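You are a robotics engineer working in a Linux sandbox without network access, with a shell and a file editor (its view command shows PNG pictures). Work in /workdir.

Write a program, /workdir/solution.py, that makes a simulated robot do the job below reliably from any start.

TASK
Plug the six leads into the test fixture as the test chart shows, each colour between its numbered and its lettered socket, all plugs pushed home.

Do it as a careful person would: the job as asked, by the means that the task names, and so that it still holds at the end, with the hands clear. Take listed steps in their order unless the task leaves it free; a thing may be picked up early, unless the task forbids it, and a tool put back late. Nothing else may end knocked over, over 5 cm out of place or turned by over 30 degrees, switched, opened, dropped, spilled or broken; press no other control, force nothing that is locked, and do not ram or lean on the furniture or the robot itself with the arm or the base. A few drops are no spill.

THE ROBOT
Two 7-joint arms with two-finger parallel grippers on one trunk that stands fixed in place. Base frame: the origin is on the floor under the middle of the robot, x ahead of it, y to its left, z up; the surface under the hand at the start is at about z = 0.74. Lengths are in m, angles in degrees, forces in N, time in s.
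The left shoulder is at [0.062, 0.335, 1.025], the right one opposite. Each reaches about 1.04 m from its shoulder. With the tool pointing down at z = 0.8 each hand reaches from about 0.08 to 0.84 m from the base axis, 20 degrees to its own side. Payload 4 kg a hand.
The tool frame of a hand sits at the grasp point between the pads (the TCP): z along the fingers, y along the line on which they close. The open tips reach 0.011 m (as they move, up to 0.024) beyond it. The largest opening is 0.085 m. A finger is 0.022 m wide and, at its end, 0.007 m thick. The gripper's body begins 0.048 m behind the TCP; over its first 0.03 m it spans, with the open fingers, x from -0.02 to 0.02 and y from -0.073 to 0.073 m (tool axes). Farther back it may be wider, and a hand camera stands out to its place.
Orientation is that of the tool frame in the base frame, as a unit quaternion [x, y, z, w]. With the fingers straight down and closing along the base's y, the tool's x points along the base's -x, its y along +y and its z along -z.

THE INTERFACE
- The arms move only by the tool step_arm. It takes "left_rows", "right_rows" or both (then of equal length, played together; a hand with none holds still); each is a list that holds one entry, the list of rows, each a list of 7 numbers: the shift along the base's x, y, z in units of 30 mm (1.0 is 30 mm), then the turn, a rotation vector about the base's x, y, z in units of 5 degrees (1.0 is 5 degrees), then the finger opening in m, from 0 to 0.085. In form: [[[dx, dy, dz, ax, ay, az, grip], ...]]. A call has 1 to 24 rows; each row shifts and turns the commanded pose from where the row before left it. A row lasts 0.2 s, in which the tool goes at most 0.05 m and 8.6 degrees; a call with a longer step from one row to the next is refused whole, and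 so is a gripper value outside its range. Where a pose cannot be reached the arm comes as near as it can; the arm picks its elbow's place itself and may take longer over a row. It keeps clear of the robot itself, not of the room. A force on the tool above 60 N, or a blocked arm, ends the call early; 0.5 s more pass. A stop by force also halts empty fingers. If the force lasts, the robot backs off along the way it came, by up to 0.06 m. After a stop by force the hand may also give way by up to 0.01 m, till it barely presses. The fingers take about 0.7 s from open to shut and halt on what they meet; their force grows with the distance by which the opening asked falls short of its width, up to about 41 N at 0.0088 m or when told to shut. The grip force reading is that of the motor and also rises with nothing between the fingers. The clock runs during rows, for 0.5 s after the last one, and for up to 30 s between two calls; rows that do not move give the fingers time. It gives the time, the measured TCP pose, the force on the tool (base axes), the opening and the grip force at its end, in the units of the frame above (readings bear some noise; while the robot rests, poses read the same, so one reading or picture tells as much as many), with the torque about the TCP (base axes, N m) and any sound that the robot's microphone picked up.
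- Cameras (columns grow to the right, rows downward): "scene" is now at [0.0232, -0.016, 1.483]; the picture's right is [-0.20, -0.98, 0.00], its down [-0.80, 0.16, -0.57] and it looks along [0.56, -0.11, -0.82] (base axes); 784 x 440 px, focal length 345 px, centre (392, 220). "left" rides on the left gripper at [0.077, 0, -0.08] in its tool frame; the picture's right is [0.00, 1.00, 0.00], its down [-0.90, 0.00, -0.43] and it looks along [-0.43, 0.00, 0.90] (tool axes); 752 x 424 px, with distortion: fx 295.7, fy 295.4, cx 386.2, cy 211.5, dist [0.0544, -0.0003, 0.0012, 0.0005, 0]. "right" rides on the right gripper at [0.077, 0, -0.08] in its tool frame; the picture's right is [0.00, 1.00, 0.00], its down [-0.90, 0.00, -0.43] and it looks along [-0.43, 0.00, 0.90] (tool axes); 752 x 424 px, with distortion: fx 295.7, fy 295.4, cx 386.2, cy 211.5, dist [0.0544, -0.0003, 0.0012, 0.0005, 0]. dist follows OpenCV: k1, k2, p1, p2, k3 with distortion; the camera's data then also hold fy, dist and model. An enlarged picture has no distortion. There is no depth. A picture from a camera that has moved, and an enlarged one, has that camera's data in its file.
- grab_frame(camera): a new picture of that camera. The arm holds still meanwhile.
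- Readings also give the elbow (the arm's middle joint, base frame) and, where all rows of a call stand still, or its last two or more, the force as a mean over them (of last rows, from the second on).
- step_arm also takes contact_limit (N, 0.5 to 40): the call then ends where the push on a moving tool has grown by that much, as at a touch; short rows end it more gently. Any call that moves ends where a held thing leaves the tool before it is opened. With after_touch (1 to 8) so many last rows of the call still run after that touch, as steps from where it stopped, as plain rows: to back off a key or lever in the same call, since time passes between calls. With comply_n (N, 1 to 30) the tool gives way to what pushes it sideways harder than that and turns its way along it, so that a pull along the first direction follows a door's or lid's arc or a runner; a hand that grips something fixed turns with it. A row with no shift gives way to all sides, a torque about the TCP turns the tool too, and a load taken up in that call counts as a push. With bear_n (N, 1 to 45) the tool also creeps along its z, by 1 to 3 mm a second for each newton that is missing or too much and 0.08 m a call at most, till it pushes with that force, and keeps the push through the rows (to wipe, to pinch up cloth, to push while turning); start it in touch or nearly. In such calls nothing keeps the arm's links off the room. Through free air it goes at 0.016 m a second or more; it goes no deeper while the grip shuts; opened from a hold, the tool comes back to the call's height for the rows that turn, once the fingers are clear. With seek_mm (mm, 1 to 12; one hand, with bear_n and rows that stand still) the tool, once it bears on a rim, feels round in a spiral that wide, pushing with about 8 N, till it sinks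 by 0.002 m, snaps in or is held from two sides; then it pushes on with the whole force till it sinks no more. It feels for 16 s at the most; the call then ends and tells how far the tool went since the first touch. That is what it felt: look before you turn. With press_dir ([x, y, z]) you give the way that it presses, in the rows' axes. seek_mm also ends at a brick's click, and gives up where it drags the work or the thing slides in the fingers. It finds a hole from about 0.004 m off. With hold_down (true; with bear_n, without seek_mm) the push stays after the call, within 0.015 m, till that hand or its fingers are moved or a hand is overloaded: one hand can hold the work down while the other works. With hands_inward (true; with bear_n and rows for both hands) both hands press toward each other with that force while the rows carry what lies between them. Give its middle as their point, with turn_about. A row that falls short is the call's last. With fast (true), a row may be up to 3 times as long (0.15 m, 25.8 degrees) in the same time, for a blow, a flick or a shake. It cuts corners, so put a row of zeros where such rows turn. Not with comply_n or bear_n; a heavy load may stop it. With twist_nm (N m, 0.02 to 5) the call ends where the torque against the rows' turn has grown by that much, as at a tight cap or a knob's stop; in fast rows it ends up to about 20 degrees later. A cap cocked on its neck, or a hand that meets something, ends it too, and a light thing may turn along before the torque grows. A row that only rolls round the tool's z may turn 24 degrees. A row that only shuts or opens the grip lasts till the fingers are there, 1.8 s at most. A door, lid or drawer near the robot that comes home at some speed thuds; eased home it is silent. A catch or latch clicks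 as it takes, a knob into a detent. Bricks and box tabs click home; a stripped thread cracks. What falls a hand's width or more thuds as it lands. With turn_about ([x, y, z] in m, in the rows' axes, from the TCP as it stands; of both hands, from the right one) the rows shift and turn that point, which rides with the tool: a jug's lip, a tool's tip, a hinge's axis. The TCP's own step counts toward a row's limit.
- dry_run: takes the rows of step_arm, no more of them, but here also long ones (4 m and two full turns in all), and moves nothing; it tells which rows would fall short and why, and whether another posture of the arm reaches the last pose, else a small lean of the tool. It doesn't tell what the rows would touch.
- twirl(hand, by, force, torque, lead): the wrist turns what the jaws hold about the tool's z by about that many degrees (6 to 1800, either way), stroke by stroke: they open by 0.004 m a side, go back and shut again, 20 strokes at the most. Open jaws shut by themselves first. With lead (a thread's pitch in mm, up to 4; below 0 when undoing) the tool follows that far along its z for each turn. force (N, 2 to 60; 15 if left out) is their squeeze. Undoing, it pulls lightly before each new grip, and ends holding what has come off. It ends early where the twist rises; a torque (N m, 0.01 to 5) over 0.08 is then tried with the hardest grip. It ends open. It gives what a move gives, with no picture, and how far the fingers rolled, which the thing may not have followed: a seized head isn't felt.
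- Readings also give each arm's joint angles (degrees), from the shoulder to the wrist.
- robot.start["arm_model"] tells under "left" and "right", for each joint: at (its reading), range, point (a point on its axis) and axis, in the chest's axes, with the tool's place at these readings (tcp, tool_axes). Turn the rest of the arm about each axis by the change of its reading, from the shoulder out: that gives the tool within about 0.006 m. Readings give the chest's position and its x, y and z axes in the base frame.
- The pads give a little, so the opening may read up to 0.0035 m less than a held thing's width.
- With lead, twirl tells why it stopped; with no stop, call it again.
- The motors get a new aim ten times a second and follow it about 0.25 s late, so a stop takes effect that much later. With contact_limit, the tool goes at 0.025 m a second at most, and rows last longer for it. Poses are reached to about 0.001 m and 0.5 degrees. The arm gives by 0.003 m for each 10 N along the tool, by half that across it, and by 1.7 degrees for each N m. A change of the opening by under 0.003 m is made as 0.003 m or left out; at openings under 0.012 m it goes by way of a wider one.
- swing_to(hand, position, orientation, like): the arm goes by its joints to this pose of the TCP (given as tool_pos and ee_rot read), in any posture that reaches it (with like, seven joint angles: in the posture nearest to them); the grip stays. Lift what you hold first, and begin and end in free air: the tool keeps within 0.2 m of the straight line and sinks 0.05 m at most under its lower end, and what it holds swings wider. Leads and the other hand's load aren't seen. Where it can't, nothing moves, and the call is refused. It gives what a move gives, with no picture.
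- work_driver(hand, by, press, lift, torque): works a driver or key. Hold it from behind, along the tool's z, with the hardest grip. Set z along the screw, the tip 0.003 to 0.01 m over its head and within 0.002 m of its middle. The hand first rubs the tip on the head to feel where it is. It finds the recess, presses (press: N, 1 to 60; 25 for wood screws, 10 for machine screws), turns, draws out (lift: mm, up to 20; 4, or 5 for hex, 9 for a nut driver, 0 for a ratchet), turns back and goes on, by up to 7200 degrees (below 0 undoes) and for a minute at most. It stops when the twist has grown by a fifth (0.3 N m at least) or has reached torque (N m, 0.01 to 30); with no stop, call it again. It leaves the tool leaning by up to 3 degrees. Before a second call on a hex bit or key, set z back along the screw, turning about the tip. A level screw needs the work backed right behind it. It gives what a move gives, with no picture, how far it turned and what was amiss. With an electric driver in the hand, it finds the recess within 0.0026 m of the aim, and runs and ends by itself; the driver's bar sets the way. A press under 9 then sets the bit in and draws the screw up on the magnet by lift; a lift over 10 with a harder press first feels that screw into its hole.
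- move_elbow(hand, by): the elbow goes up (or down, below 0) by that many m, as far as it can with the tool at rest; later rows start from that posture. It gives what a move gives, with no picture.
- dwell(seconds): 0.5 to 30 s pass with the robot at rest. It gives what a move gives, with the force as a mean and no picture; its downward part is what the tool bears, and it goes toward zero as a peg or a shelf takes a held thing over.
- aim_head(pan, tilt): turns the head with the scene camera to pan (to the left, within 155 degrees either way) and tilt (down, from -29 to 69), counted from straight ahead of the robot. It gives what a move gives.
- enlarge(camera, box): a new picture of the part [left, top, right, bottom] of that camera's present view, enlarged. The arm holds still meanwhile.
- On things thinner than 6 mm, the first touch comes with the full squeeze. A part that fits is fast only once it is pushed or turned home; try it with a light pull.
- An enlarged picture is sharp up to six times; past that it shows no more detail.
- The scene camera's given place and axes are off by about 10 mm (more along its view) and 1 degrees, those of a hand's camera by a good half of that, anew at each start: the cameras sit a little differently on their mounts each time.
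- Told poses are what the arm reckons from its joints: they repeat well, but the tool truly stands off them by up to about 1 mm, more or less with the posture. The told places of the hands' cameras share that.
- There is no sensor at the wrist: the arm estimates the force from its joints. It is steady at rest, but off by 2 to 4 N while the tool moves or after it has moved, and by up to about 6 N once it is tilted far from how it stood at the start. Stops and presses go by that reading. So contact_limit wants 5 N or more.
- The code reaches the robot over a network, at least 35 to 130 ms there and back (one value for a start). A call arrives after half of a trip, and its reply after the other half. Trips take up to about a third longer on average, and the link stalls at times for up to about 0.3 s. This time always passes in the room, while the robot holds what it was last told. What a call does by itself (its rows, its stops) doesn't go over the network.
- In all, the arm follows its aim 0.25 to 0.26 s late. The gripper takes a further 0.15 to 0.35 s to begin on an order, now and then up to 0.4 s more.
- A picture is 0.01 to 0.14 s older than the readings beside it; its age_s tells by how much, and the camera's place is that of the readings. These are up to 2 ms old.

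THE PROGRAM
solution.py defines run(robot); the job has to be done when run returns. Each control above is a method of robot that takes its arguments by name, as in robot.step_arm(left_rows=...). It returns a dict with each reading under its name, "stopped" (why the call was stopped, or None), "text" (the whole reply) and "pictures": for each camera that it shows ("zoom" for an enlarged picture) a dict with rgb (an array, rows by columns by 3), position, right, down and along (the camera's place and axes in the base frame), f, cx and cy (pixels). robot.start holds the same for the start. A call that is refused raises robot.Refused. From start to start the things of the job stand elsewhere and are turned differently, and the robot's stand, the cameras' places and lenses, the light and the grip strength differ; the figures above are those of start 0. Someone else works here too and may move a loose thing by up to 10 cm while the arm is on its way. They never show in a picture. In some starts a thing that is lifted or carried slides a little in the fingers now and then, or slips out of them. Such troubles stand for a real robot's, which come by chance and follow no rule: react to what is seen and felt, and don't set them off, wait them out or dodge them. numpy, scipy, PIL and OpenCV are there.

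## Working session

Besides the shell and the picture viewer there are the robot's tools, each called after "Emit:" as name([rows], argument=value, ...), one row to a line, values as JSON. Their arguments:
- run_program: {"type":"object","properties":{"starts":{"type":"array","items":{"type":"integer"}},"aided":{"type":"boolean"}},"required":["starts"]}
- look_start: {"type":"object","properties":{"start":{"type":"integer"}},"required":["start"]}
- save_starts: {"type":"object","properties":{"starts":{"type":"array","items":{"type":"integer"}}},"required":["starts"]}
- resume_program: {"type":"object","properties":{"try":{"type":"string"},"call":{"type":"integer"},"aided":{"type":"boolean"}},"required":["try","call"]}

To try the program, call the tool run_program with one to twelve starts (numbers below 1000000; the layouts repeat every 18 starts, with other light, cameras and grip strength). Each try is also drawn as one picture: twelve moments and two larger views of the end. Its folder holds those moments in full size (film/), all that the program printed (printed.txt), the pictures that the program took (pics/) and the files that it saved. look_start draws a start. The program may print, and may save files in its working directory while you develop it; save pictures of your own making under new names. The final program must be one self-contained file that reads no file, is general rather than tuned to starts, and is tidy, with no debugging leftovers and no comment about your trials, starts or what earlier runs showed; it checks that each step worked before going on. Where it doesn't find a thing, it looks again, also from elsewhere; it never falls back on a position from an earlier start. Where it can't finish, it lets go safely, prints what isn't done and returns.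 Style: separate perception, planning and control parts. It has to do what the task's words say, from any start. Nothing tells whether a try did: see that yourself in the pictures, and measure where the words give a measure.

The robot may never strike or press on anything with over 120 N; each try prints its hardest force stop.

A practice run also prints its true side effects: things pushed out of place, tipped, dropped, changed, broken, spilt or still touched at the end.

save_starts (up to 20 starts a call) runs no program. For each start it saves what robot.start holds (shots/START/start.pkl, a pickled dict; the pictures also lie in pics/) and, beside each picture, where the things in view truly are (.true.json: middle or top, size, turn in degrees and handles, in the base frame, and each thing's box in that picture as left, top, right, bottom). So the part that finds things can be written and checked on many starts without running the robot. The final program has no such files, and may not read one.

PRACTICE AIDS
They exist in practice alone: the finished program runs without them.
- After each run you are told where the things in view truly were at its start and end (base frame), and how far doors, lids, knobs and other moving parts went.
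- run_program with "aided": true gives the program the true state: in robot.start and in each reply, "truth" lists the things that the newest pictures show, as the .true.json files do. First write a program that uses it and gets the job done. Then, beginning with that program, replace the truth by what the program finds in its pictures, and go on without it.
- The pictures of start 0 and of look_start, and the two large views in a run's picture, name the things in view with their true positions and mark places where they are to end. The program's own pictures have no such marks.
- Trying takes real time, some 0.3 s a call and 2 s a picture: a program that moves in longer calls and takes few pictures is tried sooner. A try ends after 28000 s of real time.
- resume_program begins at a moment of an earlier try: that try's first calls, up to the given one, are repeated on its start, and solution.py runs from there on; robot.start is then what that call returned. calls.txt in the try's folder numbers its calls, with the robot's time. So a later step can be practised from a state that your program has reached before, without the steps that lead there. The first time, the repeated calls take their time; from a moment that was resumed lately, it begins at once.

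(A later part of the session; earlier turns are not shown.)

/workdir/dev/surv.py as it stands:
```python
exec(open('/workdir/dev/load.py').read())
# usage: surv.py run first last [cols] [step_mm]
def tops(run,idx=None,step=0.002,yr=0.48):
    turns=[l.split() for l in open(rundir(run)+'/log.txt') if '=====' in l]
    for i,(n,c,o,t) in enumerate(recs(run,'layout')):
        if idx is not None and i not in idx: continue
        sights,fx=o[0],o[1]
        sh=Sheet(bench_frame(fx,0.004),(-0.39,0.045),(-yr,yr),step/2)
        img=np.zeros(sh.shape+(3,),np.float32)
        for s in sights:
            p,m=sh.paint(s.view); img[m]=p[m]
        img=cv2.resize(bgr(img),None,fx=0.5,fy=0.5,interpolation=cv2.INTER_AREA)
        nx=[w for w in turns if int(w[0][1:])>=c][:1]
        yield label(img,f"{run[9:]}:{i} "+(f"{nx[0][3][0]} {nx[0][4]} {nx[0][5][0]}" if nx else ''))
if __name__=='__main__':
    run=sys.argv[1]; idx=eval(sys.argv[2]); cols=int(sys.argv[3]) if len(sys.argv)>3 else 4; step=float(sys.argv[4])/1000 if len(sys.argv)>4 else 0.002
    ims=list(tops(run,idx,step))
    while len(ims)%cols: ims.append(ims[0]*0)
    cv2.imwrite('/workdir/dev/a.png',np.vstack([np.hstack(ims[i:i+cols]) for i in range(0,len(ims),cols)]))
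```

Emit:
run_program(starts=[36,37,38,39,40,41,43,44,45,46,48,49], aided=false)

```text
start 36: the program ran to its end; ended at 1265 s after 688 calls; force stops 0; side effects: none; picture: runs/020_start36/film.png
truly, at the start (base frame, m): red test lead middle [0.412, 0.153, 0.742]; red two-pin plug middle [0.555, 0.213, 0.746], turned -78.0 degrees; red barrel plug middle [0.566, 0.154, 0.746], turned -78.0 degrees; white test lead middle [0.445, 0.043, 0.744]; white two-pin plug middle [0.597, 0.088, 0.746], turned -86.0 degrees; white barrel plug middle [0.597, 0.028, 0.747], turned -84.0 degrees; orange test lead middle [0.504, -0.007, 0.743]; orange two-pin plug middle [0.657, -0.025, 0.746], turned -103.0 degrees; orange barrel plug middle [0.64, -0.082, 0.746], turned -108.0 degrees; yellow test lead middle [0.515, -0.246, 0.743]; yellow two-pin plug middle [0.642, -0.156, 0.746], turned -66.0 degrees; yellow barrel plug middle [0.666, -0.212, 0.746], turned -66.0 degrees; black test lead middle [0.395, -0.239, 0.741]; black two-pin plug middle [0.537, -0.177, 0.746], turned -77.0 degrees; black barrel plug middle [0.55, -0.236, 0.746], turned -77.0 degrees; blue test lead middle [0.515, -0.369, 0.743]
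truly, at the end (base frame, m): red test lead middle [0.593, -0.154, 0.765]; red two-pin plug middle [0.713, 0.02, 0.79], turned -90.0 degrees; red barrel plug middle [0.713, -0.33, 0.79], turned -90.0 degrees; white test lead middle [0.581, -0.045, 0.76]; white two-pin plug middle [0.714, 0.065, 0.79], turned -90.0 degrees; white barrel plug middle [0.713, -0.195, 0.789], turned -90.0 degrees; orange test lead middle [0.573, -0.178, 0.757]; orange two-pin plug middle [0.714, -0.07, 0.79], turned -90.0 degrees; orange barrel plug middle [0.712, -0.285, 0.79], turned -91.0 degrees; yellow test lead middle [0.586, -0.011, 0.76]; yellow two-pin plug middle [0.714, 0.155, 0.79], turned -90.0 degrees; yellow barrel plug middle [0.713, -0.15, 0.789], turned -90.0 degrees; black test lead middle [0.594, -0.201, 0.763]; black two-pin plug middle [0.714, -0.025, 0.79], turned -90.0 degrees; black barrel plug middle [0.713, -0.375, 0.79], turned -91.0 degrees; blue test lead middle [0.592, -0.067, 0.766]
yellow barrel plug: the fingers shut to 2.7 mm
All twelve plugs are home.

start 37: the program ran to its end; ended at 1592 s after 858 calls; force stops 0; side effects: none; picture: runs/020_start37/film.png
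truly, at the start (base frame, m): red test lead middle [0.412, 0.348, 0.743]; red two-pin plug middle [0.565, 0.318, 0.746], turned -112.0 degrees; red barrel plug middle [0.541, 0.263, 0.746], turned -112.0 degrees; white test lead middle [0.396, 0.157, 0.743]; white two-pin plug middle [0.547, 0.196, 0.746], turned -86.0 degrees; white barrel plug middle [0.549, 0.136, 0.746], turned -86.0 degrees; orange test lead middle [0.426, 0.012, 0.743]; orange two-pin plug middle [0.576, 0.053, 0.746], turned -86.0 degrees; orange barrel plug middle [0.58, -0.007, 0.746], turned -86.0 degrees; yellow test lead middle [0.432, -0.102, 0.743]; yellow two-pin plug middle [0.576, -0.046, 0.746], turned -80.0 degrees; yellow barrel plug middle [0.587, -0.105, 0.746], turned -82.0 degrees; black test lead middle [0.417, -0.164, 0.743]; black two-pin plug middle [0.571, -0.174, 0.746], turned -100.0 degrees; black barrel plug middle [0.557, -0.233, 0.746], turned -109.0 degrees; blue test lead middle [0.454, -0.249, 0.744]
truly, at the end (base frame, m): red test lead middle [0.548, -0.045, 0.765]; red two-pin plug middle [0.664, 0.12, 0.79], turned -90.0 degrees; red barrel plug middle [0.663, -0.23, 0.79], turned -91.0 degrees; white test lead middle [0.529, 0.051, 0.76]; white two-pin plug middle [0.664, 0.165, 0.79], turned -90.0 degrees; white barrel plug middle [0.662, -0.095, 0.79], turned -91.0 degrees; orange test lead middle [0.523, -0.074, 0.758]; orange two-pin plug middle [0.664, 0.03, 0.79], turned -90.0 degrees; orange barrel plug middle [0.662, -0.185, 0.79], turned -91.0 degrees; yellow test lead middle [0.538, 0.093, 0.763]; yellow two-pin plug middle [0.664, 0.255, 0.79], turned -89.0 degrees; yellow barrel plug middle [0.662, -0.05, 0.79], turned -90.0 degrees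; black test lead middle [0.571, -0.076, 0.768]; black two-pin plug middle [0.664, 0.075, 0.79], turned 90.0 degrees; black barrel plug middle [0.663, -0.275, 0.79], turned -91.0 degrees; blue test lead middle [0.546, 0.02, 0.765]
black two-pin plug: it has moved
black two-pin plug: it has moved
black two-pin plug: it has moved
black two-pin plug: it has moved
black two-pin plug: the fingers shut to 20.8 mm
All twelve plugs are home.

start 38: the program ran to its end; ended at 1150 s after 661 calls; force stops 0; side effects: none; picture: runs/020_start38/film.png
truly, at the start (base frame, m): red test lead middle [0.351, 0.268, 0.743]; red two-pin plug middle [0.482, 0.351, 0.746], turned -67.0 degrees; red barrel plug middle [0.504, 0.295, 0.746], turned -67.0 degrees; white test lead middle [0.427, 0.189, 0.743]; white two-pin plug middle [0.578, 0.23, 0.746], turned -87.0 degrees; white barrel plug middle [0.579, 0.17, 0.746], turned -87.0 degrees; orange test lead middle [0.382, 0.075, 0.743]; orange two-pin plug middle [0.535, 0.104, 0.746], turned -90.0 degrees; orange barrel plug middle [0.534, 0.044, 0.746], turned -90.0 degrees; yellow test lead middle [0.41, -0.017, 0.743]; yellow two-pin plug middle [0.565, -0.006, 0.746], turned -97.0 degrees; yellow barrel plug middle [0.557, -0.066, 0.746], turned -97.0 degrees; black test lead middle [0.339, -0.152, 0.743]; black two-pin plug middle [0.489, -0.113, 0.746], turned -86.0 degrees; black barrel plug middle [0.492, -0.173, 0.746], turned -86.0 degrees; blue test lead middle [0.427, -0.215, 0.743]
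truly, at the end (base frame, m): red test lead middle [0.493, -0.005, 0.765]; red two-pin plug middle [0.614, 0.17, 0.79], turned -90.0 degrees; red barrel plug middle [0.613, -0.18, 0.79], turned -90.0 degrees; white test lead middle [0.48, 0.098, 0.758]; white two-pin plug middle [0.614, 0.215, 0.79], turned -90.0 degrees; white barrel plug middle [0.613, -0.045, 0.79], turned -91.0 degrees; orange test lead middle [0.474, -0.027, 0.756]; orange two-pin plug middle [0.614, 0.08, 0.79], turned -90.0 degrees; orange barrel plug middle [0.612, -0.135, 0.789], turned -91.0 degrees; yellow test lead middle [0.489, 0.133, 0.761]; yellow two-pin plug middle [0.614, 0.304, 0.79], turned -89.0 degrees; yellow barrel plug middle [0.612, 0.0, 0.79], turned -91.0 degrees; black test lead middle [0.5, -0.026, 0.762]; black two-pin plug middle [0.614, 0.125, 0.79], turned -90.0 degrees; black barrel plug middle [0.613, -0.225, 0.79], turned -91.0 degrees; blue test lead middle [0.502, 0.07, 0.768]
blue two-pin plug: it did not find the socket
All twelve plugs are home.

start 39: the program ran to its end; ended at 1210 s after 631 calls; force stops 0; side effects: none; picture: runs/020_start39/film.png
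truly, at the start (base frame, m): red test lead middle [0.274, 0.308, 0.744]; red two-pin plug middle [0.407, 0.403, 0.746], turned -63.0 degrees; red barrel plug middle [0.412, 0.347, 0.746], turned -59.0 degrees; white test lead middle [0.341, 0.263, 0.743]; white two-pin plug middle [0.49, 0.301, 0.746], turned -87.0 degrees; white barrel plug middle [0.496, 0.241, 0.746], turned -91.0 degrees; orange test lead middle [0.317, 0.215, 0.744]; orange two-pin plug middle [0.466, 0.176, 0.746], turned -113.0 degrees; orange barrel plug middle [0.445, 0.126, 0.746], turned -119.0 degrees; yellow test lead middle [0.344, 0.009, 0.743]; yellow two-pin plug middle [0.486, 0.073, 0.746], turned -77.0 degrees; yellow barrel plug middle [0.499, 0.014, 0.746], turned -77.0 degrees; black test lead middle [0.328, -0.134, 0.744]; black two-pin plug middle [0.47, -0.073, 0.746], turned -82.0 degrees; black barrel plug middle [0.484, -0.131, 0.746], turned -82.0 degrees; blue test lead middle [0.331, -0.186, 0.744]
truly, at the end (base frame, m): red test lead middle [0.475, 0.048, 0.789]; red two-pin plug middle [0.564, 0.22, 0.79], turned -90.0 degrees; red barrel plug middle [0.563, -0.13, 0.79], turned -90.0 degrees; white test lead middle [0.462, 0.117, 0.78]; white two-pin plug middle [0.564, 0.265, 0.79], turned -90.0 degrees; white barrel plug middle [0.563, 0.005, 0.79], turned -91.0 degrees; orange test lead middle [0.426, 0.035, 0.756]; orange two-pin plug middle [0.564, 0.13, 0.79], turned -90.0 degrees; orange barrel plug middle [0.563, -0.085, 0.79], turned -91.0 degrees; yellow test lead middle [0.452, 0.181, 0.782]; yellow two-pin plug middle [0.564, 0.355, 0.79], turned -89.0 degrees; yellow barrel plug middle [0.563, 0.05, 0.79], turned -90.0 degrees; black test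 lead middle [0.446, -0.001, 0.759]; black two-pin plug middle [0.564, 0.175, 0.79], turned -90.0 degrees; black barrel plug middle [0.562, -0.175, 0.79], turned -91.0 degrees; blue test lead middle [0.465, 0.123, 0.78]
yellow barrel plug: it has moved
red barrel plug: it has moved
All twelve plugs are home.

start 40: the program ran to its end; ended at 1125 s after 635 calls; force stops 0; side effects: none; picture: runs/020_start40/film.png
truly, at the start (base frame, m): red test lead middle [0.411, 0.43, 0.743]; red two-pin plug middle [0.565, 0.408, 0.746], turned -109.0 degrees; red barrel plug middle [0.545, 0.352, 0.746], turned -109.0 degrees; white test lead middle [0.325, 0.243, 0.742]; white two-pin plug middle [0.48, 0.231, 0.746], turned -106.0 degrees; white barrel plug middle [0.463, 0.173, 0.746], turned -106.0 degrees; orange test lead middle [0.395, 0.122, 0.743]; orange two-pin plug middle [0.55, 0.115, 0.746], turned -104.0 degrees; orange barrel plug middle [0.535, 0.057, 0.746], turned -104.0 degrees; yellow test lead middle [0.387, -0.05, 0.743]; yellow two-pin plug middle [0.532, 0.0, 0.746], turned -83.0 degrees; yellow barrel plug middle [0.543, -0.059, 0.746], turned -82.0 degrees; black test lead middle [0.294, -0.074, 0.741]; black two-pin plug middle [0.443, -0.027, 0.746], turned -84.0 degrees; black barrel plug middle [0.448, -0.087, 0.746], turned -84.0 degrees; blue test lead middle [0.318, -0.201, 0.742]
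truly, at the end (base frame, m): red test lead middle [0.492, -0.003, 0.767]; red two-pin plug middle [0.614, 0.17, 0.79], turned -90.0 degrees; red barrel plug middle [0.612, -0.18, 0.79], turned -90.0 degrees; white test lead middle [0.478, 0.092, 0.762]; white two-pin plug middle [0.613, 0.215, 0.79], turned -90.0 degrees; white barrel plug middle [0.613, -0.045, 0.79], turned -91.0 degrees; orange test lead middle [0.474, -0.029, 0.758]; orange two-pin plug middle [0.614, 0.08, 0.79], turned -90.0 degrees; orange barrel plug middle [0.613, -0.135, 0.79], turned -91.0 degrees; yellow test lead middle [0.516, 0.104, 0.774]; yellow two-pin plug middle [0.614, 0.305, 0.79], turned -89.0 degrees; yellow barrel plug middle [0.613, 0.0, 0.79], turned -91.0 degrees; black test lead middle [0.496, -0.035, 0.759]; black two-pin plug middle [0.614, 0.125, 0.79], turned -90.0 degrees; black barrel plug middle [0.613, -0.224, 0.79], turned -92.0 degrees; blue test lead middle [0.493, 0.083, 0.766]
All twelve plugs are home.

start 41: the program ran to its end; ended at 1031 s after 577 calls; force stops 0; side effects: none; picture: runs/020_start41/film.png
truly, at the start (base frame, m): red test lead middle [0.475, 0.394, 0.743]; red two-pin plug middle [0.626, 0.36, 0.746], turned -114.0 degrees; red barrel plug middle [0.601, 0.305, 0.746], turned -114.0 degrees; white test lead middle [0.476, 0.205, 0.743]; white two-pin plug middle [0.63, 0.18, 0.746], turned -111.0 degrees; white barrel plug middle [0.608, 0.124, 0.746], turned -111.0 degrees; orange test lead middle [0.455, 0.048, 0.743]; orange two-pin plug middle [0.609, 0.067, 0.746], turned -94.0 degrees; orange barrel plug middle [0.604, 0.007, 0.746], turned -94.0 degrees; yellow test lead middle [0.427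, -0.038, 0.743]; yellow two-pin plug middle [0.582, -0.045, 0.746], turned -104.0 degrees; yellow barrel plug middle [0.567, -0.103, 0.746], turned -104.0 degrees; black test lead middle [0.326, -0.088, 0.739]; black two-pin plug middle [0.491, -0.064, 0.747], turned -85.0 degrees; black barrel plug middle [0.458, -0.089, 0.746], turned -72.0 degrees; blue test lead middle [0.466, -0.201, 0.743]
truly, at the end (base frame, m): red test lead middle [0.543, -0.052, 0.765]; red two-pin plug middle [0.664, 0.12, 0.79], turned -90.0 degrees; red barrel plug middle [0.663, -0.23, 0.79], turned -91.0 degrees; white test lead middle [0.536, 0.055, 0.759]; white two-pin plug middle [0.664, 0.165, 0.79], turned -90.0 degrees; white barrel plug middle [0.663, -0.095, 0.79], turned -91.0 degrees; orange test lead middle [0.548, -0.021, 0.758]; orange two-pin plug middle [0.664, 0.03, 0.79], turned -90.0 degrees; orange barrel plug middle [0.662, -0.185, 0.789], turned -91.0 degrees; yellow test lead middle [0.545, 0.075, 0.761]; yellow two-pin plug middle [0.664, 0.255, 0.79], turned -89.0 degrees; yellow barrel plug middle [0.663, -0.05, 0.79], turned -90.0 degrees; black test lead middle [0.551, -0.074, 0.764]; black two-pin plug middle [0.664, 0.075, 0.79], turned -89.0 degrees; black barrel plug middle [0.663, -0.275, 0.79], turned -91.0 degrees; blue test lead middle [0.552, 0.011, 0.771]
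All twelve plugs are home.

start 43: the program ran to its end; ended at 1277 s after 708 calls; force stops 0; side effects: none; picture: runs/020_start43/film.png
truly, at the start (base frame, m): red test lead middle [0.456, 0.296, 0.743]; red two-pin plug middle [0.611, 0.29, 0.746], turned -104.0 degrees; red barrel plug middle [0.596, 0.231, 0.746], turned -104.0 degrees; white test lead middle [0.493, 0.118, 0.743]; white two-pin plug middle [0.633, 0.188, 0.746], turned -76.0 degrees; white barrel plug middle [0.647, 0.131, 0.746], turned -76.0 degrees; orange test lead middle [0.519, 0.093, 0.745]; orange two-pin plug middle [0.684, 0.075, 0.746], turned -103.0 degrees; orange barrel plug middle [0.643, 0.023, 0.746], turned -100.0 degrees; yellow test lead middle [0.525, -0.092, 0.743]; yellow two-pin plug middle [0.667, -0.046, 0.746], turned -74.0 degrees; yellow barrel plug middle [0.683, -0.103, 0.746], turned -74.0 degrees; black test lead middle [0.427, -0.102, 0.742]; black two-pin plug middle [0.58, -0.073, 0.746], turned -90.0 degrees; black barrel plug middle [0.579, -0.133, 0.746], turned -90.0 degrees; blue test lead middle [0.528, -0.246, 0.743]
truly, at the end (base frame, m): red test lead middle [0.596, -0.046, 0.765]; red two-pin plug middle [0.714, 0.12, 0.79], turned -90.0 degrees; red barrel plug middle [0.713, -0.23, 0.79], turned -91.0 degrees; white test lead middle [0.579, 0.036, 0.758]; white two-pin plug middle [0.714, 0.165, 0.79], turned -90.0 degrees; white barrel plug middle [0.713, -0.095, 0.79], turned -91.0 degrees; orange test lead middle [0.577, -0.06, 0.758]; orange two-pin plug middle [0.714, 0.03, 0.79], turned -90.0 degrees; orange barrel plug middle [0.713, -0.185, 0.79], turned -91.0 degrees; yellow test lead middle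 [0.615, 0.111, 0.767]; yellow two-pin plug middle [0.714, 0.255, 0.79], turned -90.0 degrees; yellow barrel plug middle [0.712, -0.05, 0.79], turned -91.0 degrees; black test lead middle [0.605, -0.088, 0.763]; black two-pin plug middle [0.714, 0.075, 0.79], turned -89.0 degrees; black barrel plug middle [0.712, -0.274, 0.79], turned -92.0 degrees; blue test lead middle [0.604, 0.01, 0.766]
yellow two-pin plug: something holds the left hand back
yellow two-pin plug: it has moved
yellow two-pin plug: it has moved
All twelve plugs are home.

start 44: the program ran to its end; ended at 1139 s after 630 calls; force stops 0; side effects: none; picture: runs/020_start44/film.png
truly, at the start (base frame, m): red test lead middle [0.416, 0.25, 0.743]; red two-pin plug middle [0.571, 0.246, 0.746], turned -102.0 degrees; red barrel plug middle [0.557, 0.188, 0.746], turned -102.0 degrees; white test lead middle [0.388, 0.133, 0.743]; white two-pin plug middle [0.543, 0.13, 0.746], turned -102.0 degrees; white barrel plug middle [0.53, 0.072, 0.746], turned -102.0 degrees; orange test lead middle [0.392, -0.093, 0.745]; orange two-pin plug middle [0.525, -0.004, 0.746], turned -67.0 degrees; orange barrel plug middle [0.535, -0.055, 0.746], turned -69.0 degrees; yellow test lead middle [0.377, -0.109, 0.743]; yellow two-pin plug middle [0.535, -0.13, 0.746], turned -105.0 degrees; yellow barrel plug middle [0.507, -0.184, 0.746], turned -102.0 degrees; black test lead middle [0.431, -0.28, 0.743]; black two-pin plug middle [0.578, -0.229, 0.746], turned -82.0 degrees; black barrel plug middle [0.586, -0.289, 0.746], turned -82.0 degrees; blue test lead middle [0.399, -0.45, 0.743]
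truly, at the end (base frame, m): red test lead middle [0.492, -0.154, 0.765]; red two-pin plug middle [0.613, 0.02, 0.79], turned -90.0 degrees; red barrel plug middle [0.613, -0.33, 0.789], turned -91.0 degrees; white test lead middle [0.48, -0.054, 0.761]; white two-pin plug middle [0.612, 0.065, 0.79], turned -90.0 degrees; white barrel plug middle [0.613, -0.195, 0.79], turned -91.0 degrees; orange test lead middle [0.473, -0.178, 0.758]; orange two-pin plug middle [0.613, -0.07, 0.79], turned -90.0 degrees; orange barrel plug middle [0.613, -0.285, 0.79], turned -90.0 degrees; yellow test lead middle [0.486, -0.012, 0.76]; yellow two-pin plug middle [0.614, 0.155, 0.79], turned -90.0 degrees; yellow barrel plug middle [0.612, -0.15, 0.79], turned -90.0 degrees; black test lead middle [0.495, -0.203, 0.762]; black two-pin plug middle [0.614, -0.025, 0.79], turned -90.0 degrees; black barrel plug middle [0.613, -0.375, 0.79], turned -90.0 degrees; blue test lead middle [0.492, -0.066, 0.767]
blue barrel plug: it slipped in the fingers
All twelve plugs are home.

start 45: the program ran to its end; ended at 1189 s after 655 calls; force stops 0; side effects: none; picture: runs/020_start45/film.png
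truly, at the start (base frame, m): red test lead middle [0.424, 0.472, 0.743]; red two-pin plug middle [0.576, 0.439, 0.746], turned -113.0 degrees; red barrel plug middle [0.551, 0.384, 0.746], turned -113.0 degrees; white test lead middle [0.418, 0.209, 0.743]; white two-pin plug middle [0.551, 0.289, 0.746], turned -70.0 degrees; white barrel plug middle [0.571, 0.233, 0.746], turned -70.0 degrees; orange test lead middle [0.4, 0.101, 0.743]; orange two-pin plug middle [0.532, 0.183, 0.746], turned -69.0 degrees; orange barrel plug middle [0.552, 0.126, 0.746], turned -69.0 degrees; yellow test lead middle [0.412, -0.05, 0.744]; yellow two-pin plug middle [0.53, 0.046, 0.746], turned -68.0 degrees; yellow barrel plug middle [0.564, -0.004, 0.746], turned -61.0 degrees; black test lead middle [0.368, -0.034, 0.745]; black two-pin plug middle [0.522, -0.081, 0.747], turned -109.0 degrees; black barrel plug middle [0.485, -0.124, 0.747], turned -124.0 degrees; blue test lead middle [0.393, -0.171, 0.743]
truly, at the end (base frame, m): red test lead middle [0.493, 0.048, 0.768]; red two-pin plug middle [0.614, 0.22, 0.79], turned -90.0 degrees; red barrel plug middle [0.613, -0.13, 0.79], turned -90.0 degrees; white test lead middle [0.482, 0.147, 0.759]; white two-pin plug middle [0.614, 0.265, 0.79], turned -90.0 degrees; white barrel plug middle [0.613, 0.005, 0.79], turned -91.0 degrees; orange test lead middle [0.517, 0.071, 0.77]; orange two-pin plug middle [0.614, 0.13, 0.79], turned -90.0 degrees; orange barrel plug middle [0.612, -0.084, 0.79], turned -93.0 degrees; yellow test lead middle [0.486, 0.19, 0.76]; yellow two-pin plug middle [0.613, 0.354, 0.79], turned -89.0 degrees; yellow barrel plug middle [0.613, 0.05, 0.79], turned -90.0 degrees; black test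 lead middle [0.496, 0.014, 0.759]; black two-pin plug middle [0.614, 0.175, 0.79], turned -90.0 degrees; black barrel plug middle [0.613, -0.175, 0.79], turned -91.0 degrees; blue test lead middle [0.506, 0.121, 0.781]
All twelve plugs are home.

start 46: the program ran to its end; ended at 1277 s after 666 calls; force stops 0; side effects: none; picture: runs/020_start46/film.png
truly, at the start (base frame, m): red test lead middle [0.429, 0.326, 0.743]; red two-pin plug middle [0.583, 0.303, 0.746], turned -110.0 degrees; red barrel plug middle [0.562, 0.247, 0.746], turned -110.0 degrees; white test lead middle [0.407, 0.073, 0.743]; white two-pin plug middle [0.557, 0.141, 0.746], turned -76.0 degrees; white barrel plug middle [0.549, 0.087, 0.746], turned -69.0 degrees; orange test lead middle [0.389, 0.033, 0.743]; orange two-pin plug middle [0.543, 0.043, 0.747], turned -94.0 degrees; orange barrel plug middle [0.536, -0.016, 0.746], turned -99.0 degrees; yellow test lead middle [0.432, -0.192, 0.743]; yellow two-pin plug middle [0.538, -0.077, 0.746], turned -53.0 degrees; yellow barrel plug middle [0.57, -0.127, 0.746], turned -56.0 degrees; black test lead middle [0.399, -0.262, 0.744]; black two-pin plug middle [0.552, -0.207, 0.746], turned -76.0 degrees; black barrel plug middle [0.546, -0.264, 0.746], turned -77.0 degrees; blue test lead middle [0.397, -0.381, 0.743]
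truly, at the end (base frame, m): red test lead middle [0.492, -0.103, 0.767]; red two-pin plug middle [0.614, 0.07, 0.79], turned -90.0 degrees; red barrel plug middle [0.613, -0.28, 0.789], turned -90.0 degrees; white test lead middle [0.491, 0.002, 0.761]; white two-pin plug middle [0.613, 0.115, 0.79], turned -90.0 degrees; white barrel plug middle [0.613, -0.145, 0.79], turned -91.0 degrees; orange test lead middle [0.508, -0.081, 0.765]; orange two-pin plug middle [0.614, -0.02, 0.79], turned -90.0 degrees; orange barrel plug middle [0.612, -0.235, 0.79], turned -91.0 degrees; yellow test lead middle [0.514, 0.006, 0.766]; yellow two-pin plug middle [0.613, 0.205, 0.79], turned -90.0 degrees; yellow barrel plug middle [0.613, -0.1, 0.789], turned -89.0 degrees; black test lead middle [0.494, -0.15, 0.764]; black two-pin plug middle [0.614, 0.025, 0.79], turned -90.0 degrees; black barrel plug middle [0.613, -0.325, 0.79], turned -91.0 degrees; blue test lead middle [0.493, -0.017, 0.767]
yellow barrel plug: it slipped in the fingers
orange two-pin plug: it did not find the socket
All twelve plugs are home.

start 48: the program ran to its end; ended at 1725 s after 942 calls; force stops 0; side effects: none; picture: runs/020_start48/film.png
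truly, at the start (base frame, m): red test lead middle [0.479, 0.257, 0.744]; red two-pin plug middle [0.594, 0.363, 0.746], turned -61.0 degrees; red barrel plug middle [0.622, 0.312, 0.746], turned -61.0 degrees; white test lead middle [0.459, 0.238, 0.744]; white two-pin plug middle [0.611, 0.234, 0.747], turned -107.0 degrees; white barrel plug middle [0.604, 0.175, 0.746], turned -103.0 degrees; orange test lead middle [0.442, -0.017, 0.743]; orange two-pin plug middle [0.578, 0.058, 0.746], turned -72.0 degrees; orange barrel plug middle [0.596, 0.001, 0.746], turned -72.0 degrees; yellow test lead middle [0.454, -0.116, 0.743]; yellow two-pin plug middle [0.594, -0.05, 0.746], turned -74.0 degrees; yellow barrel plug middle [0.608, -0.108, 0.746], turned -77.0 degrees; black test lead middle [0.42, -0.162, 0.744]; black two-pin plug middle [0.576, -0.149, 0.747], turned -92.0 degrees; black barrel plug middle [0.567, -0.204, 0.746], turned -100.0 degrees; blue test lead middle [0.409, -0.242, 0.743]
truly, at the end (base frame, m): red test lead middle [0.546, -0.045, 0.762]; red two-pin plug middle [0.664, 0.12, 0.79], turned -90.0 degrees; red barrel plug middle [0.663, -0.23, 0.79], turned -91.0 degrees; white test lead middle [0.578, 0.023, 0.775]; white two-pin plug middle [0.664, 0.164, 0.79], turned -89.0 degrees; white barrel plug middle [0.663, -0.095, 0.79], turned -92.0 degrees; orange test lead middle [0.524, -0.067, 0.758]; orange two-pin plug middle [0.664, 0.03, 0.79], turned -90.0 degrees; orange barrel plug middle [0.662, -0.185, 0.789], turned -91.0 degrees; yellow test lead middle [0.547, 0.098, 0.762]; yellow two-pin plug middle [0.663, 0.255, 0.79], turned -89.0 degrees; yellow barrel plug middle [0.661, -0.05, 0.789], turned -89.0 degrees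; black test lead middle [0.544, -0.105, 0.762]; black two-pin plug middle [0.612, -0.043, 0.756], turned -153.0 degrees; black barrel plug middle [0.663, -0.275, 0.79], turned -92.0 degrees; blue test lead middle [0.558, 0.01, 0.764]
black two-pin plug: the fingers shut to 0.0 mm
black two-pin plug: the fingers shut to 0.0 mm
black two-pin plug: the fingers shut to 0.0 mm
black two-pin plug: the fingers shut to 0.0 mm
white barrel plug: it has moved
red barrel plug: it did not find the socket
red barrel plug: it did not find the socket
black two-pin plug: something holds the right hand back
black two-pin plug: something holds the right hand back
Not plugged in: black two-pin

start 49: the program ran to its end; ended at 1074 s after 590 calls; force stops 0; side effects: none; picture: runs/020_start49/film.png
truly, at the start (base frame, m): red test lead middle [0.281, 0.149, 0.742]; red two-pin plug middle [0.413, 0.231, 0.746], turned -70.0 degrees; red barrel plug middle [0.433, 0.174, 0.746], turned -70.0 degrees; white test lead middle [0.366, 0.205, 0.746]; white two-pin plug middle [0.517, 0.183, 0.746], turned -108.0 degrees; white barrel plug middle [0.497, 0.127, 0.746], turned -108.0 degrees; orange test lead middle [0.308, 0.031, 0.744]; orange two-pin plug middle [0.441, 0.076, 0.746], turned -94.0 degrees; orange barrel plug middle [0.475, 0.004, 0.747], turned -93.0 degrees; yellow test lead middle [0.364, -0.01, 0.743]; yellow two-pin plug middle [0.514, -0.045, 0.746], turned -116.0 degrees; yellow barrel plug middle [0.489, -0.1, 0.746], turned -111.0 degrees; black test lead middle [0.307, -0.251, 0.744]; black two-pin plug middle [0.427, -0.153, 0.746], turned -63.0 degrees; black barrel plug middle [0.455, -0.205, 0.747], turned -66.0 degrees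; blue test lead middle [0.313, -0.234, 0.744]
truly, at the end (base frame, m): red test lead middle [0.443, -0.054, 0.766]; red two-pin plug middle [0.564, 0.12, 0.79], turned -90.0 degrees; red barrel plug middle [0.562, -0.23, 0.79], turned -91.0 degrees; white test lead middle [0.426, 0.039, 0.76]; white two-pin plug middle [0.564, 0.165, 0.79], turned -90.0 degrees; white barrel plug middle [0.563, -0.095, 0.79], turned -91.0 degrees; orange test lead middle [0.423, -0.071, 0.758]; orange two-pin plug middle [0.563, 0.03, 0.79], turned -90.0 degrees; orange barrel plug middle [0.563, -0.185, 0.79], turned -91.0 degrees; yellow test lead middle [0.455, 0.067, 0.765]; yellow two-pin plug middle [0.564, 0.255, 0.79], turned -90.0 degrees; yellow barrel plug middle [0.562, -0.05, 0.79], turned -90.0 degrees; black test lead middle [0.457, -0.065, 0.766]; black two-pin plug middle [0.564, 0.075, 0.79], turned -90.0 degrees; black barrel plug middle [0.562, -0.274, 0.79], turned -93.0 degrees; blue test lead middle [0.442, 0.033, 0.767]
All twelve plugs are home.
```

```bash
cd /workdir; python3 dev/turns.py 020; python3 dev/turns.py 020_start48 '[]' 200 | head -40; tail -n 22 runs/020_start48/log.txt | cut -c1-240
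```

```text
36: kB oB wT oT yT 5.yB:!t2m 6.yB:R yB kT wB 10.rB:AR rT rB 13.bT:As 14.bT:AR bB bT
37: oB oT kB wT yT 5.kT:e!ihm 6.kT:e!ihm 7.yB:s 8.yB:s 9.yB:s 10.kT:e!ihm 11.bT:AR bB 13.kT:e!ihm 14.rB:AR rT 16.kT:R 17.yB:s rB wB bT yB 22.kT:p-15r20s 23.kT:p-14r62!t2m 24.kT:p-17R 25.kT:p8r-89H+
38: yB oB oT wT 4.yT:e+ wB 6.kT:e+ 7.kB:k-P+ 8.bT:AR bB 10.bT:k-R!fts 11.bT:r-21+ 12.rB:AR rT rB
39: oT wT yT oB 4.yB:e!ihm 5.yB:s 6.yB:e+ 7.kT:e+ kB wB 10.bT:AR bB 12.bT:e+ 13.rB:AR rT 15.rB:p-14e!ihm 16.rB:p-12e+
40: kB wT oB oT kT 5.yT:T yT wB 8.yB:R yB 10.bT:AR bB bT 13.rB:AR rT rB
41: kB wT oB oT yT 5.yB:e+ 6.kT:k+ wB 8.bT:AR 9.bB:e+ 10.bT:p-18e+ 11.rB:AR rT rB
43: kB oB oT 3.kT:e+ yB wB wT 7.yT:e~~R~~!lhb 8.bT:AR 9.bB:e+ 10.yT:p-18se!ihm 11.rB:AR rT rB 14.yT:p-19e!ihm 15.bT:r-46r-44H+ 16.yT:p-24se 17.yT:p-24+
44: 0.kB:k+ yT yB oB oT kT wB 7.wT:se wT 9.rB:AR rT rB 12.bT:AR 13.bB:!itf bB bT
45: yB oB oT wT yT wB 6.kB:e+ kT 8.bT:As 9.bT:AR bB 11.bT:p-11r-87s 12.bT:r-88R bT 14.rB:AR rT rB
46: 0.yB:!itf kB yB oB 4.oT:k-R!fts oT wB wT 8.yT:e+ 9.kT:s kT 11.bT:AR bB bT 14.rB:AR rT rB
48: kB oB oT wT yT 5.yB:e+ 6.kT:p-40r-61s!t0m 7.kT:p-30r48!t0m 8.kT:p-37r-62s!t0m 9.kT:p-31r49e!t0m 10.wB:e!ihm 11.wB:ek+ 12.rB:AR 13.rT:k-P+ 14.rB:k-R!fts 15.rB:k-R!fts 16.rB:k+ 17.bT:AR bB 19.bT:p-26+ 20.kT:p-21s~~R~~!rhb 21.kT:p-40se 22.kT:p-25se~~R~~!rhb 23.kT:p-55s
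49: kB oB oT yB 4.kT:e+ wT wB 7.rB:AR 8.yT:s yT rT rB 12.bT:AR bB bT
[903 1652s]    step_arm stopped in row 4 (right hand): the force on the tool changed by as much as was asked; the commanded pose now lies on the row's line, as far along as the tool got
[904 1654s] give_slack SLACK
[905 1657s] resting_pose (444.6 -23.2 744.7 | -80.0 25.1 0.0)
[906 1659s]    step_arm stopped in row 4 (right hand): the force on the tool changed by as much as was asked; the commanded pose now lies on the row's line, as far along as the tool got
[907 1661s] give_slack SLACK
[908 1664s]    step_arm stopped in row 3 (right hand): the force on the tool changed by as much as was asked; the commanded pose now lies on the row's line, as far along as the tool got
[909 1666s] give_slack SLACK
[912 1670s] PRINT black two-pin plug: something holds the right hand back
[918 1683s] __init__ blat(-41,-31,-165,q0.5)
[918 1683s] __init__ ORDER kT 3.8
[918 1683s] ===== plain black two-pin (633.9 -41.5 746.1 | -165.0 0.0 0.0) q0.46
[927 1696s] fit_plug 3 black two-pin (621.1 -39.4 749.7 | -74.0 -0.9 -0.2) q0.04 moved (-0.4 -0.7 3.2 | -6.5 -0.9 -0.2) (0.1s)
[927 1696s] fit_plug 3 black two-pin (621.0 -41.3 760.3 | -67.5 -54.7 7.1) q0.55 moved (0.5 -0.8 0.8 | -2.1 0.8 7.9) (0.1s)
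[927 1696s] measure_plug black two-pin (621.0 -41.3 760.1 | -67.5 -54.7 3.7) q0.55 (2.1s)
[927 1696s] inspect left
[927 1696s] way_out [-51. -21.   5.] stay=True
[931 1704s] grasp (-44.4 -9.5 -20.2 | 46.1 43.0 -37.8) open 13 yaw -39 snag 92 entry [0. 0. 0.]
[933 1707s] took (41.0 -0.0 -24.6 | 0.0 -54.8 0.0) 2.3
[942 1724s] __init__ blat(-56,-33,-112,q0.4)
[942 1724s] __init__ ORDER kT 3.8
[942 1724s] PRINT Not plugged in: black two-pin
[942 1724s] real 3773
```

```bash
cd /workdir; cat dev/survm.py; cat dev/gv.py; cat src/45_bench.py
```

```text
exec(open('/workdir/dev/surv.py').read().split("if __name__")[0])
# usage: survm.py NNN '{start:[idx]}' cols step
ims=[im for s,idx in eval(sys.argv[2]).items() for im in tops(f'{sys.argv[1]}_start{s}',idx,float(sys.argv[4])/1000)]
cols=int(sys.argv[3])
while len(ims)%cols: ims.append(ims[0]*0)
cv2.imwrite('/workdir/dev/a.png',np.vstack([np.hstack(ims[i:i+cols]) for i in range(0,len(ims),cols)]))
exec(open('/workdir/dev/load.py').read())
# usage: gv.py NNN '{start:[turn idx]}' : per turn close view, clutter map with fingers, last look
import turns as TT
def panel(run,ids):
    T=TT.turns(run); R=list(recs(run,'find_clutter,grasp,fit_plug,cord_on'))
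    for i in ids:
        lo,hi=T[i]['call'],T[i+1]['call'] if i+1<len(T) else 1e9
        rs=[r for r in R if lo<=r[1]<hi]
        fc=[r for r in rs if r[0]=='find_clutter']; g=[r for r in rs if r[0]=='grasp']
        if not fc: continue
        (sights,plug,bz),_,cl=fc[0][2];so=getattr(cl,'solids',np.zeros((0,3)));cl=getattr(cl,'tops',cl)
        def crop(view,pl,half=0.045):
            c=view.project(pl.frame.origin);h=half*view.scale_at(pl.frame.origin)
            M=np.float32([[140/h,0,140-c[0]*140/h],[0,140/h,140-c[1]*140/h]])
            im=cv2.warpAffine(bgr(view.rgb),M,(280,280))
            px=view.project(pl.frame.outer(BODY[pl.kind]))@M[:,:2].T+M[:,2]
            cv2.polylines(im,[cv2.convexHull(np.int32(px))],True,(255,0,255),1)
            return im[::-1,::-1].copy()
        ims=[label(crop(sights[0].view,plug),f'{run[9:]}:{i} {T[i]["n"]} {T[i]["f"]}')]
        sh=Sheet.square(Frame(plug.frame.origin),0.05,0.1/279);im=np.zeros((280,280,3),np.uint8)
        for p,c in zip(cl,sh.cell(cl)):
            col=cv2.applyColorMap(np.uint8([[min((p[2]-bz)/0.04,1)*255]]),cv2.COLORMAP_JET)[0,0].tolist();cv2.circle(im,tuple(np.int32(c)),2,col,-1)
        for c in sh.cell(so): cv2.circle(im,tuple(np.int32(c)),0,(0,0,0),-1)
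        for part in (BODY[plug.kind],SLEEVE): cv2.polylines(im,[cv2.convexHull(np.int32(sh.cell(plug.frame.outer(part))))],True,(255,0,255),1)
        if g:
            gr=g[0][2][1]
            for pose,col in ((gr.landing,(128,128,128)),(gr.pose,(255,255,255))):
                for s in (-1,1): cv2.polylines(im,[cv2.convexHull(np.int32(sh.cell(pose.outer(box_part((-.011,.011),(s*gr.opening/2,s*(gr.opening/2+.007)),(0,))))))],True,col,1)
        ims.append(im)
        last=[r for r in rs if r[0]=='fit_plug' and len(r[2][0][0])==1]
        ims.append(crop(last[-1][2][0][0][0].view,last[-1][2][0][1],0.035) if last else im*0)
        yield np.hstack(ims)
if __name__=='__main__':
    ims=[im for s,idx in eval(sys.argv[2]).items() for im in panel(f'{sys.argv[1]}_start{s}',idx)]
    if len(ims)%2: ims.append(ims[0]*0)
    cv2.imwrite('/workdir/dev/b.png',np.vstack([np.hstack(ims[i:i+2]) for i in range(0,len(ims),2)]))


# ======================================================================================
# Perception: what lies round the plugs
# ======================================================================================

def thick_part(mask, cells):
    return cv2.morphologyEx(np.uint8(mask), cv2.MORPH_OPEN, cv2.getStructuringElement(cv2.MORPH_ELLIPSE, (cells, cells)))


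@dataclass(frozen=True, eq=False)
class Clutter:
    """What lies near a plug, as a point for each square mm."""
    tops: np.ndarray  # of everything
    solids: np.ndarray  # the tops of other plugs, which do not give way under a finger
    cord: list  # frames along the plug's own cord, which is no part of the rest


def trace_cord(sights, plug, bench_z):
    """Frames along a plug's cord, 1 cm apart and heading toward the plug, as far as the sights show it."""
    index = COLOURS.index(plug.colour)
    images = [cv2.GaussianBlur(sight.shares[..., index] - 0.5 * sight.shares[..., MAT], (0, 0),
                               0.001 * sight.view.scale_at(plug.frame.origin)) for sight in sights]

    def evidence(points):
        pixels = [sight.view.project(points) for sight in sights]
        return np.mean([look_up(image, at) * sight.view.shows(at) for sight, image, at in zip(sights, images, pixels)], axis=0)

    paths, scores = plug.frame.outer([[[-BODY_HALF_LENGTH, 0, 0], [SLEEVE_END, 0, 0]]]), np.zeros(1)
    swerves = box_part(*[(-0.007, -0.0035, -0.0013, 0.0, 0.0013, 0.0035, 0.007)] * 3)
    for _ in range(9):
        ways = paths[:, -1:] - paths[:, -2:-1] + swerves
        ends = paths[:, -1:] + 0.01 * ways / np.linalg.norm(ways, axis=-1, keepdims=True)
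        ends[..., 2] = ends[..., 2].clip(bench_z + CORD_RADIUS)
        totals = scores[:, None] + evidence(ends) + evidence((ends + paths[:, -1:]) / 2) - 12000 * (swerves ** 2).sum(1)
        kept = np.unravel_index(np.argsort(-totals, axis=None)[:200], totals.shape)
        paths, scores = np.concatenate([paths[kept[0]], ends[kept][:, None]], axis=1), totals[kept]
    path, seen = paths[0], evidence(paths[:1])[0] > 0.4
    frames = []
    for step in range(2, len(path) - 1):
        if not seen[step - 2:step + 1].any():
            break
        way = path[step - 1] - path[step + 1]
        frames += [Frame(path[step], bearing(way), bearing((np.hypot(*way[:2]), way[2])))] * int(seen[step])
    return frames


def find_clutter(sights, plug, bench_z):
    """Whatever lies near a plug, as far as the sights agree on it."""
    sheet = Sheet.square(Frame(np.r_[plug.frame.origin[:2], bench_z]), 0.09, 0.001)
    points, cord = sheet.points(), trace_cord(sights, plug, bench_z)
    beliefs = []  # of each pixel: 0 for the mat, 1 for a thing, between them where it can't be told
    covers = []  # the pixels in which another lead hides the plug
    for sight in sights:
        def draw(frames, parts):
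            return fill_hulls(sight.blank.shape, [sight.view.project(frame.outer(part)) for frame, part in product(frames, parts)])

        own = draw([plug.frame], [BODY[plug.kind], SLEEVE, *PINS[plug.kind]])
        own |= ((draw([plug.frame], [round_part((SLEEVE_END, 0.004), (-0.04, 0.008))])
                 | draw(cord, [round_part((-0.013, 0.006), (0.013, 0.006))]))
                & grow(sight.shares[..., COLOURS.index(plug.colour)] > 0.5, 2))
        beliefs.append(np.float32(np.where(sight.blank | grow(own, 3), 0.5, sight.shares[..., MAT] < 0.5)))
        covers.append(grow(draw([plug.frame], [BODY[plug.kind], SLEEVE]), 3)
                      & thick_part(sum(sight.share(colour) for colour in HUES if colour != plug.colour) > 0.7, 5))

    def filled(height):
        pixels = [sight.view.project(points + height * UP) for sight in sights]
        votes = np.array([np.where(sight.view.shows(at), look_up(belief, at), 0.5)
                          for sight, belief, at in zip(sights, beliefs, pixels)])
        return thick_part((votes.min(0) > 0.25) & (votes.mean(0) > 0.74), 3)

    low, solid = filled(CORD_RADIUS), thick_part(filled(BODY_HALF_HEIGHT), 9)
    flat_cords = grow(low > grow(thick_part(low, 11), 2), 1)
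    for sight, belief, covered in zip(sights, beliefs, covers):
        belief[look_up(flat_cords, sheet.cell(sight.view.ground(bench_z + CORD_RADIUS))) > 0] *= 0.5
        belief[thick_part(covered, 5) > 0] = 1
    top = 2 * CORD_RADIUS * low
    for height in np.arange(0.006, 0.062, 0.003):
        top[filled(height) > 0] = height + CORD_RADIUS
    return Clutter((points + top[..., None] * UP)[top > 0], points[solid > 0] + 2 * BODY_HALF_HEIGHT * UP,
                   [frame for frame in cord if np.linalg.norm(frame.origin - plug.frame.origin) < 0.078])


def find_mat_edge(sight, fixture):
    """How far toward the robot the mat reaches, as an x of the fixture's frame."""
    sheet = Sheet(bench_frame(fixture), (-0.6, -0.15), (-0.4, 0.4), 0.002)
    seen = sight.view.shows(sight.view.project(sheet.points()))
    bare = sight.at(sheet.points())[..., MAT].sum(1) <= 0.4 * seen.sum(1)
    return -0.146 - sheet.step * np.r_[bare, True].argmax()


class Layout:
    """Where the wanted plugs lie on the bench, and where there is room."""

    def __init__(self, sights, fixture, mat_edge, wanted):
        self.mat_edge = mat_edge
        self.sheet = Sheet(bench_frame(fixture, BODY_HALF_HEIGHT), (mat_edge - 0.03, 0.03), (-0.56, 0.56), 0.001)
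        shares = np.max([sight.at(self.sheet.points()) for sight in sights], axis=0)
        self.taken, self.blank = shares[..., MAT] < 0.6, shares.sum(-1) < 0.3
        self.colours = cv2.GaussianBlur(shares, (0, 0), 1.6)[..., :MAT].argmax(-1)
        self.plugs = {}
        self.add_plugs(sights, wanted)

    def add_plugs(self, sights, wanted):
        known = [plug.frame.origin for plug in self.plugs.values()]
        for colour in {colour for colour, _ in wanted}:
            spotted = [plug for sight in sights for plug in spot_plugs(sight, self.sheet, colour)
                       if all(np.linalg.norm(plug.frame.origin - place) > 0.012 for place in known)]
            for plug in best_ends(spotted, [kind for kind in KINDS if (colour, kind) in wanted]):
                self.plugs[plug.name] = plug

    def lead(self, colour):
        return self.taken & ~self.blank & (self.colours == COLOURS.index(colour))

    def room_at(self, colour, places):
        """How far each of a table of places is from everything but the lead of this colour."""
        others = thick_part(self.taken > grow(self.lead(colour), 2), 2)
        return look_up(np.float32(ndimage.distance_transform_edt(1 - others) * self.sheet.step), self.sheet.cell(places))

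    def bend(self, plug, other_end):
        """Where a plug's cord turns back: the visible part that is furthest from both ends."""
        _, parts, stats, _ = cv2.connectedComponentsWithStats(thick_part(self.lead(plug.colour), 2))
        points = np.vstack([plug.frame.outer([-0.08, 0, 0]), self.sheet.points()[(parts > 0) & (stats[parts, 4] > 150)]])
        lengths = np.linalg.norm(points - plug.frame.origin, axis=1) + np.linalg.norm(points - other_end, axis=1)
        return points[np.argmax(lengths * (lengths < CORD_LENGTH + 0.06))]


EMPTY, PROUD, HOME = "empty", "proud", "home"


def socket_state(view, unused, fixture, socket):
    """Whether a socket holds a plug and how deep, by how it differs from a view of it `unused`."""
    y, half = SOCKET_Y[socket], 0.007 if socket in NUMBERS else 0.004
    back = Sheet(fixture.shifted(BODY_HALF_HEIGHT * UP), (-0.028, -0.02), (y - 0.005, y + 0.005), 0.001)
    now, before = (back.paint(v)[0] for v in (view, unused))
    if (np.abs(now - before).max(-1) > 0.25 * before.max()).mean() < 0.55:
        return EMPTY
    rims = Sheet(replace(fixture, pitch=90.0), (-0.001, 0.003), (y - half, y + half), 0.0005)
    now, before = (rims.paint(v)[0].mean(-1).ravel() for v in (view, unused))
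    return PROUD if np.corrcoef(now, before)[0, 1] > 0.5 and now.mean() < 1.8 * before.mean() else HOME
```

```bash
cd /workdir; python3 dev/survm.py 020 '{48:[0,1,2,3,4,5,6,10,24]}' 3 1.6; (cd dev; python3 gv.py 020 '{48:[6,7,8,9,20,21,22,23]}'); python3 dev/turns.py 020_start48 '[6,7,8,9]' 170 | grep -v "__init__\|^48:"
```

```text
[283 477s] ===== plain black two-pin (659.0 -67.5 746.1 | -22.5 0.0 0.0) q0.32
[292 495s] measure_plug black two-pin (633.8 -64.8 778.6 | -17.0 -39.8 -61.3) q0.59 (2.4s)
[292 495s] inspect right
[292 495s] way_out [-39. -39.   5.] stay=True
[296 502s] grasp (-39.0 2.2 -1.4 | -37.4 15.1 67.5) open 18 yaw -20 snag 0 entry [0. 0. 0.]
[299 506s] PRINT black two-pin plug: the fingers shut to 0.0 mm
[305 518s] ===== plain black two-pin (659.0 -67.5 746.1 | -22.5 0.0 0.0) q0.32
[314 535s] measure_plug black two-pin (630.2 -66.3 781.7 | -21.5 -29.5 48.1) q0.57 (2.6s)
[314 535s] inspect left
[314 535s] way_out [-14.  -6.   5.] stay=False
[318 543s] grasp (-28.0 -2.7 -2.4 | 23.3 19.5 -52.2) open 14 yaw -21 snag 8 entry [0. 0. 0.]
[319 543s] fit_plug 1 black two-pin (631.3 -63.7 782.7 | -18.9 -29.5 48.1) q0.09 moved (-0.4 2.5 -1.5 | 1.5 -1.7 -1.3) (0.1s)
[322 548s] PRINT black two-pin plug: the fingers shut to 0.0 mm
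[328 560s] ===== plain black two-pin (659.0 -67.5 746.1 | -22.5 0.0 0.0) q0.33
[337 578s] measure_plug black two-pin (633.9 -65.4 778.8 | -17.7 -36.7 -61.7) q0.58 (2.2s)
[337 578s] inspect right
[337 578s] way_out [-39. -39.   5.] stay=True
[341 586s] grasp (-48.2 -2.5 1.5 | -36.3 9.5 67.3) open 18 yaw -25 snag 0 entry [0. 0. 0.]
[344 591s] PRINT black two-pin plug: the fingers shut to 0.0 mm
[350 602s] ===== plain black two-pin (659.0 -67.5 746.1 | -22.5 0.0 0.0) q0.33
[359 618s] measure_plug black two-pin (632.3 -65.9 778.7 | -20.9 -31.3 48.7) q0.60 (5.2s)
[359 618s] inspect right
[359 618s] way_out [-14.  -6.   5.] stay=False
[364 628s] grasp (-28.0 -4.7 -4.1 | 11.4 9.8 -49.7) open 19 yaw -21 snag 1 entry [-13.   5.   1.]
[365 628s] fit_plug 1 black two-pin (631.7 -65.5 779.2 | -17.5 -31.3 48.7) q0.42 moved (-0.8 0.2 -0.0 | 1.8 -2.2 -1.7) (0.1s)
[368 632s] PRINT black two-pin plug: the fingers shut to 0.0 mm
```

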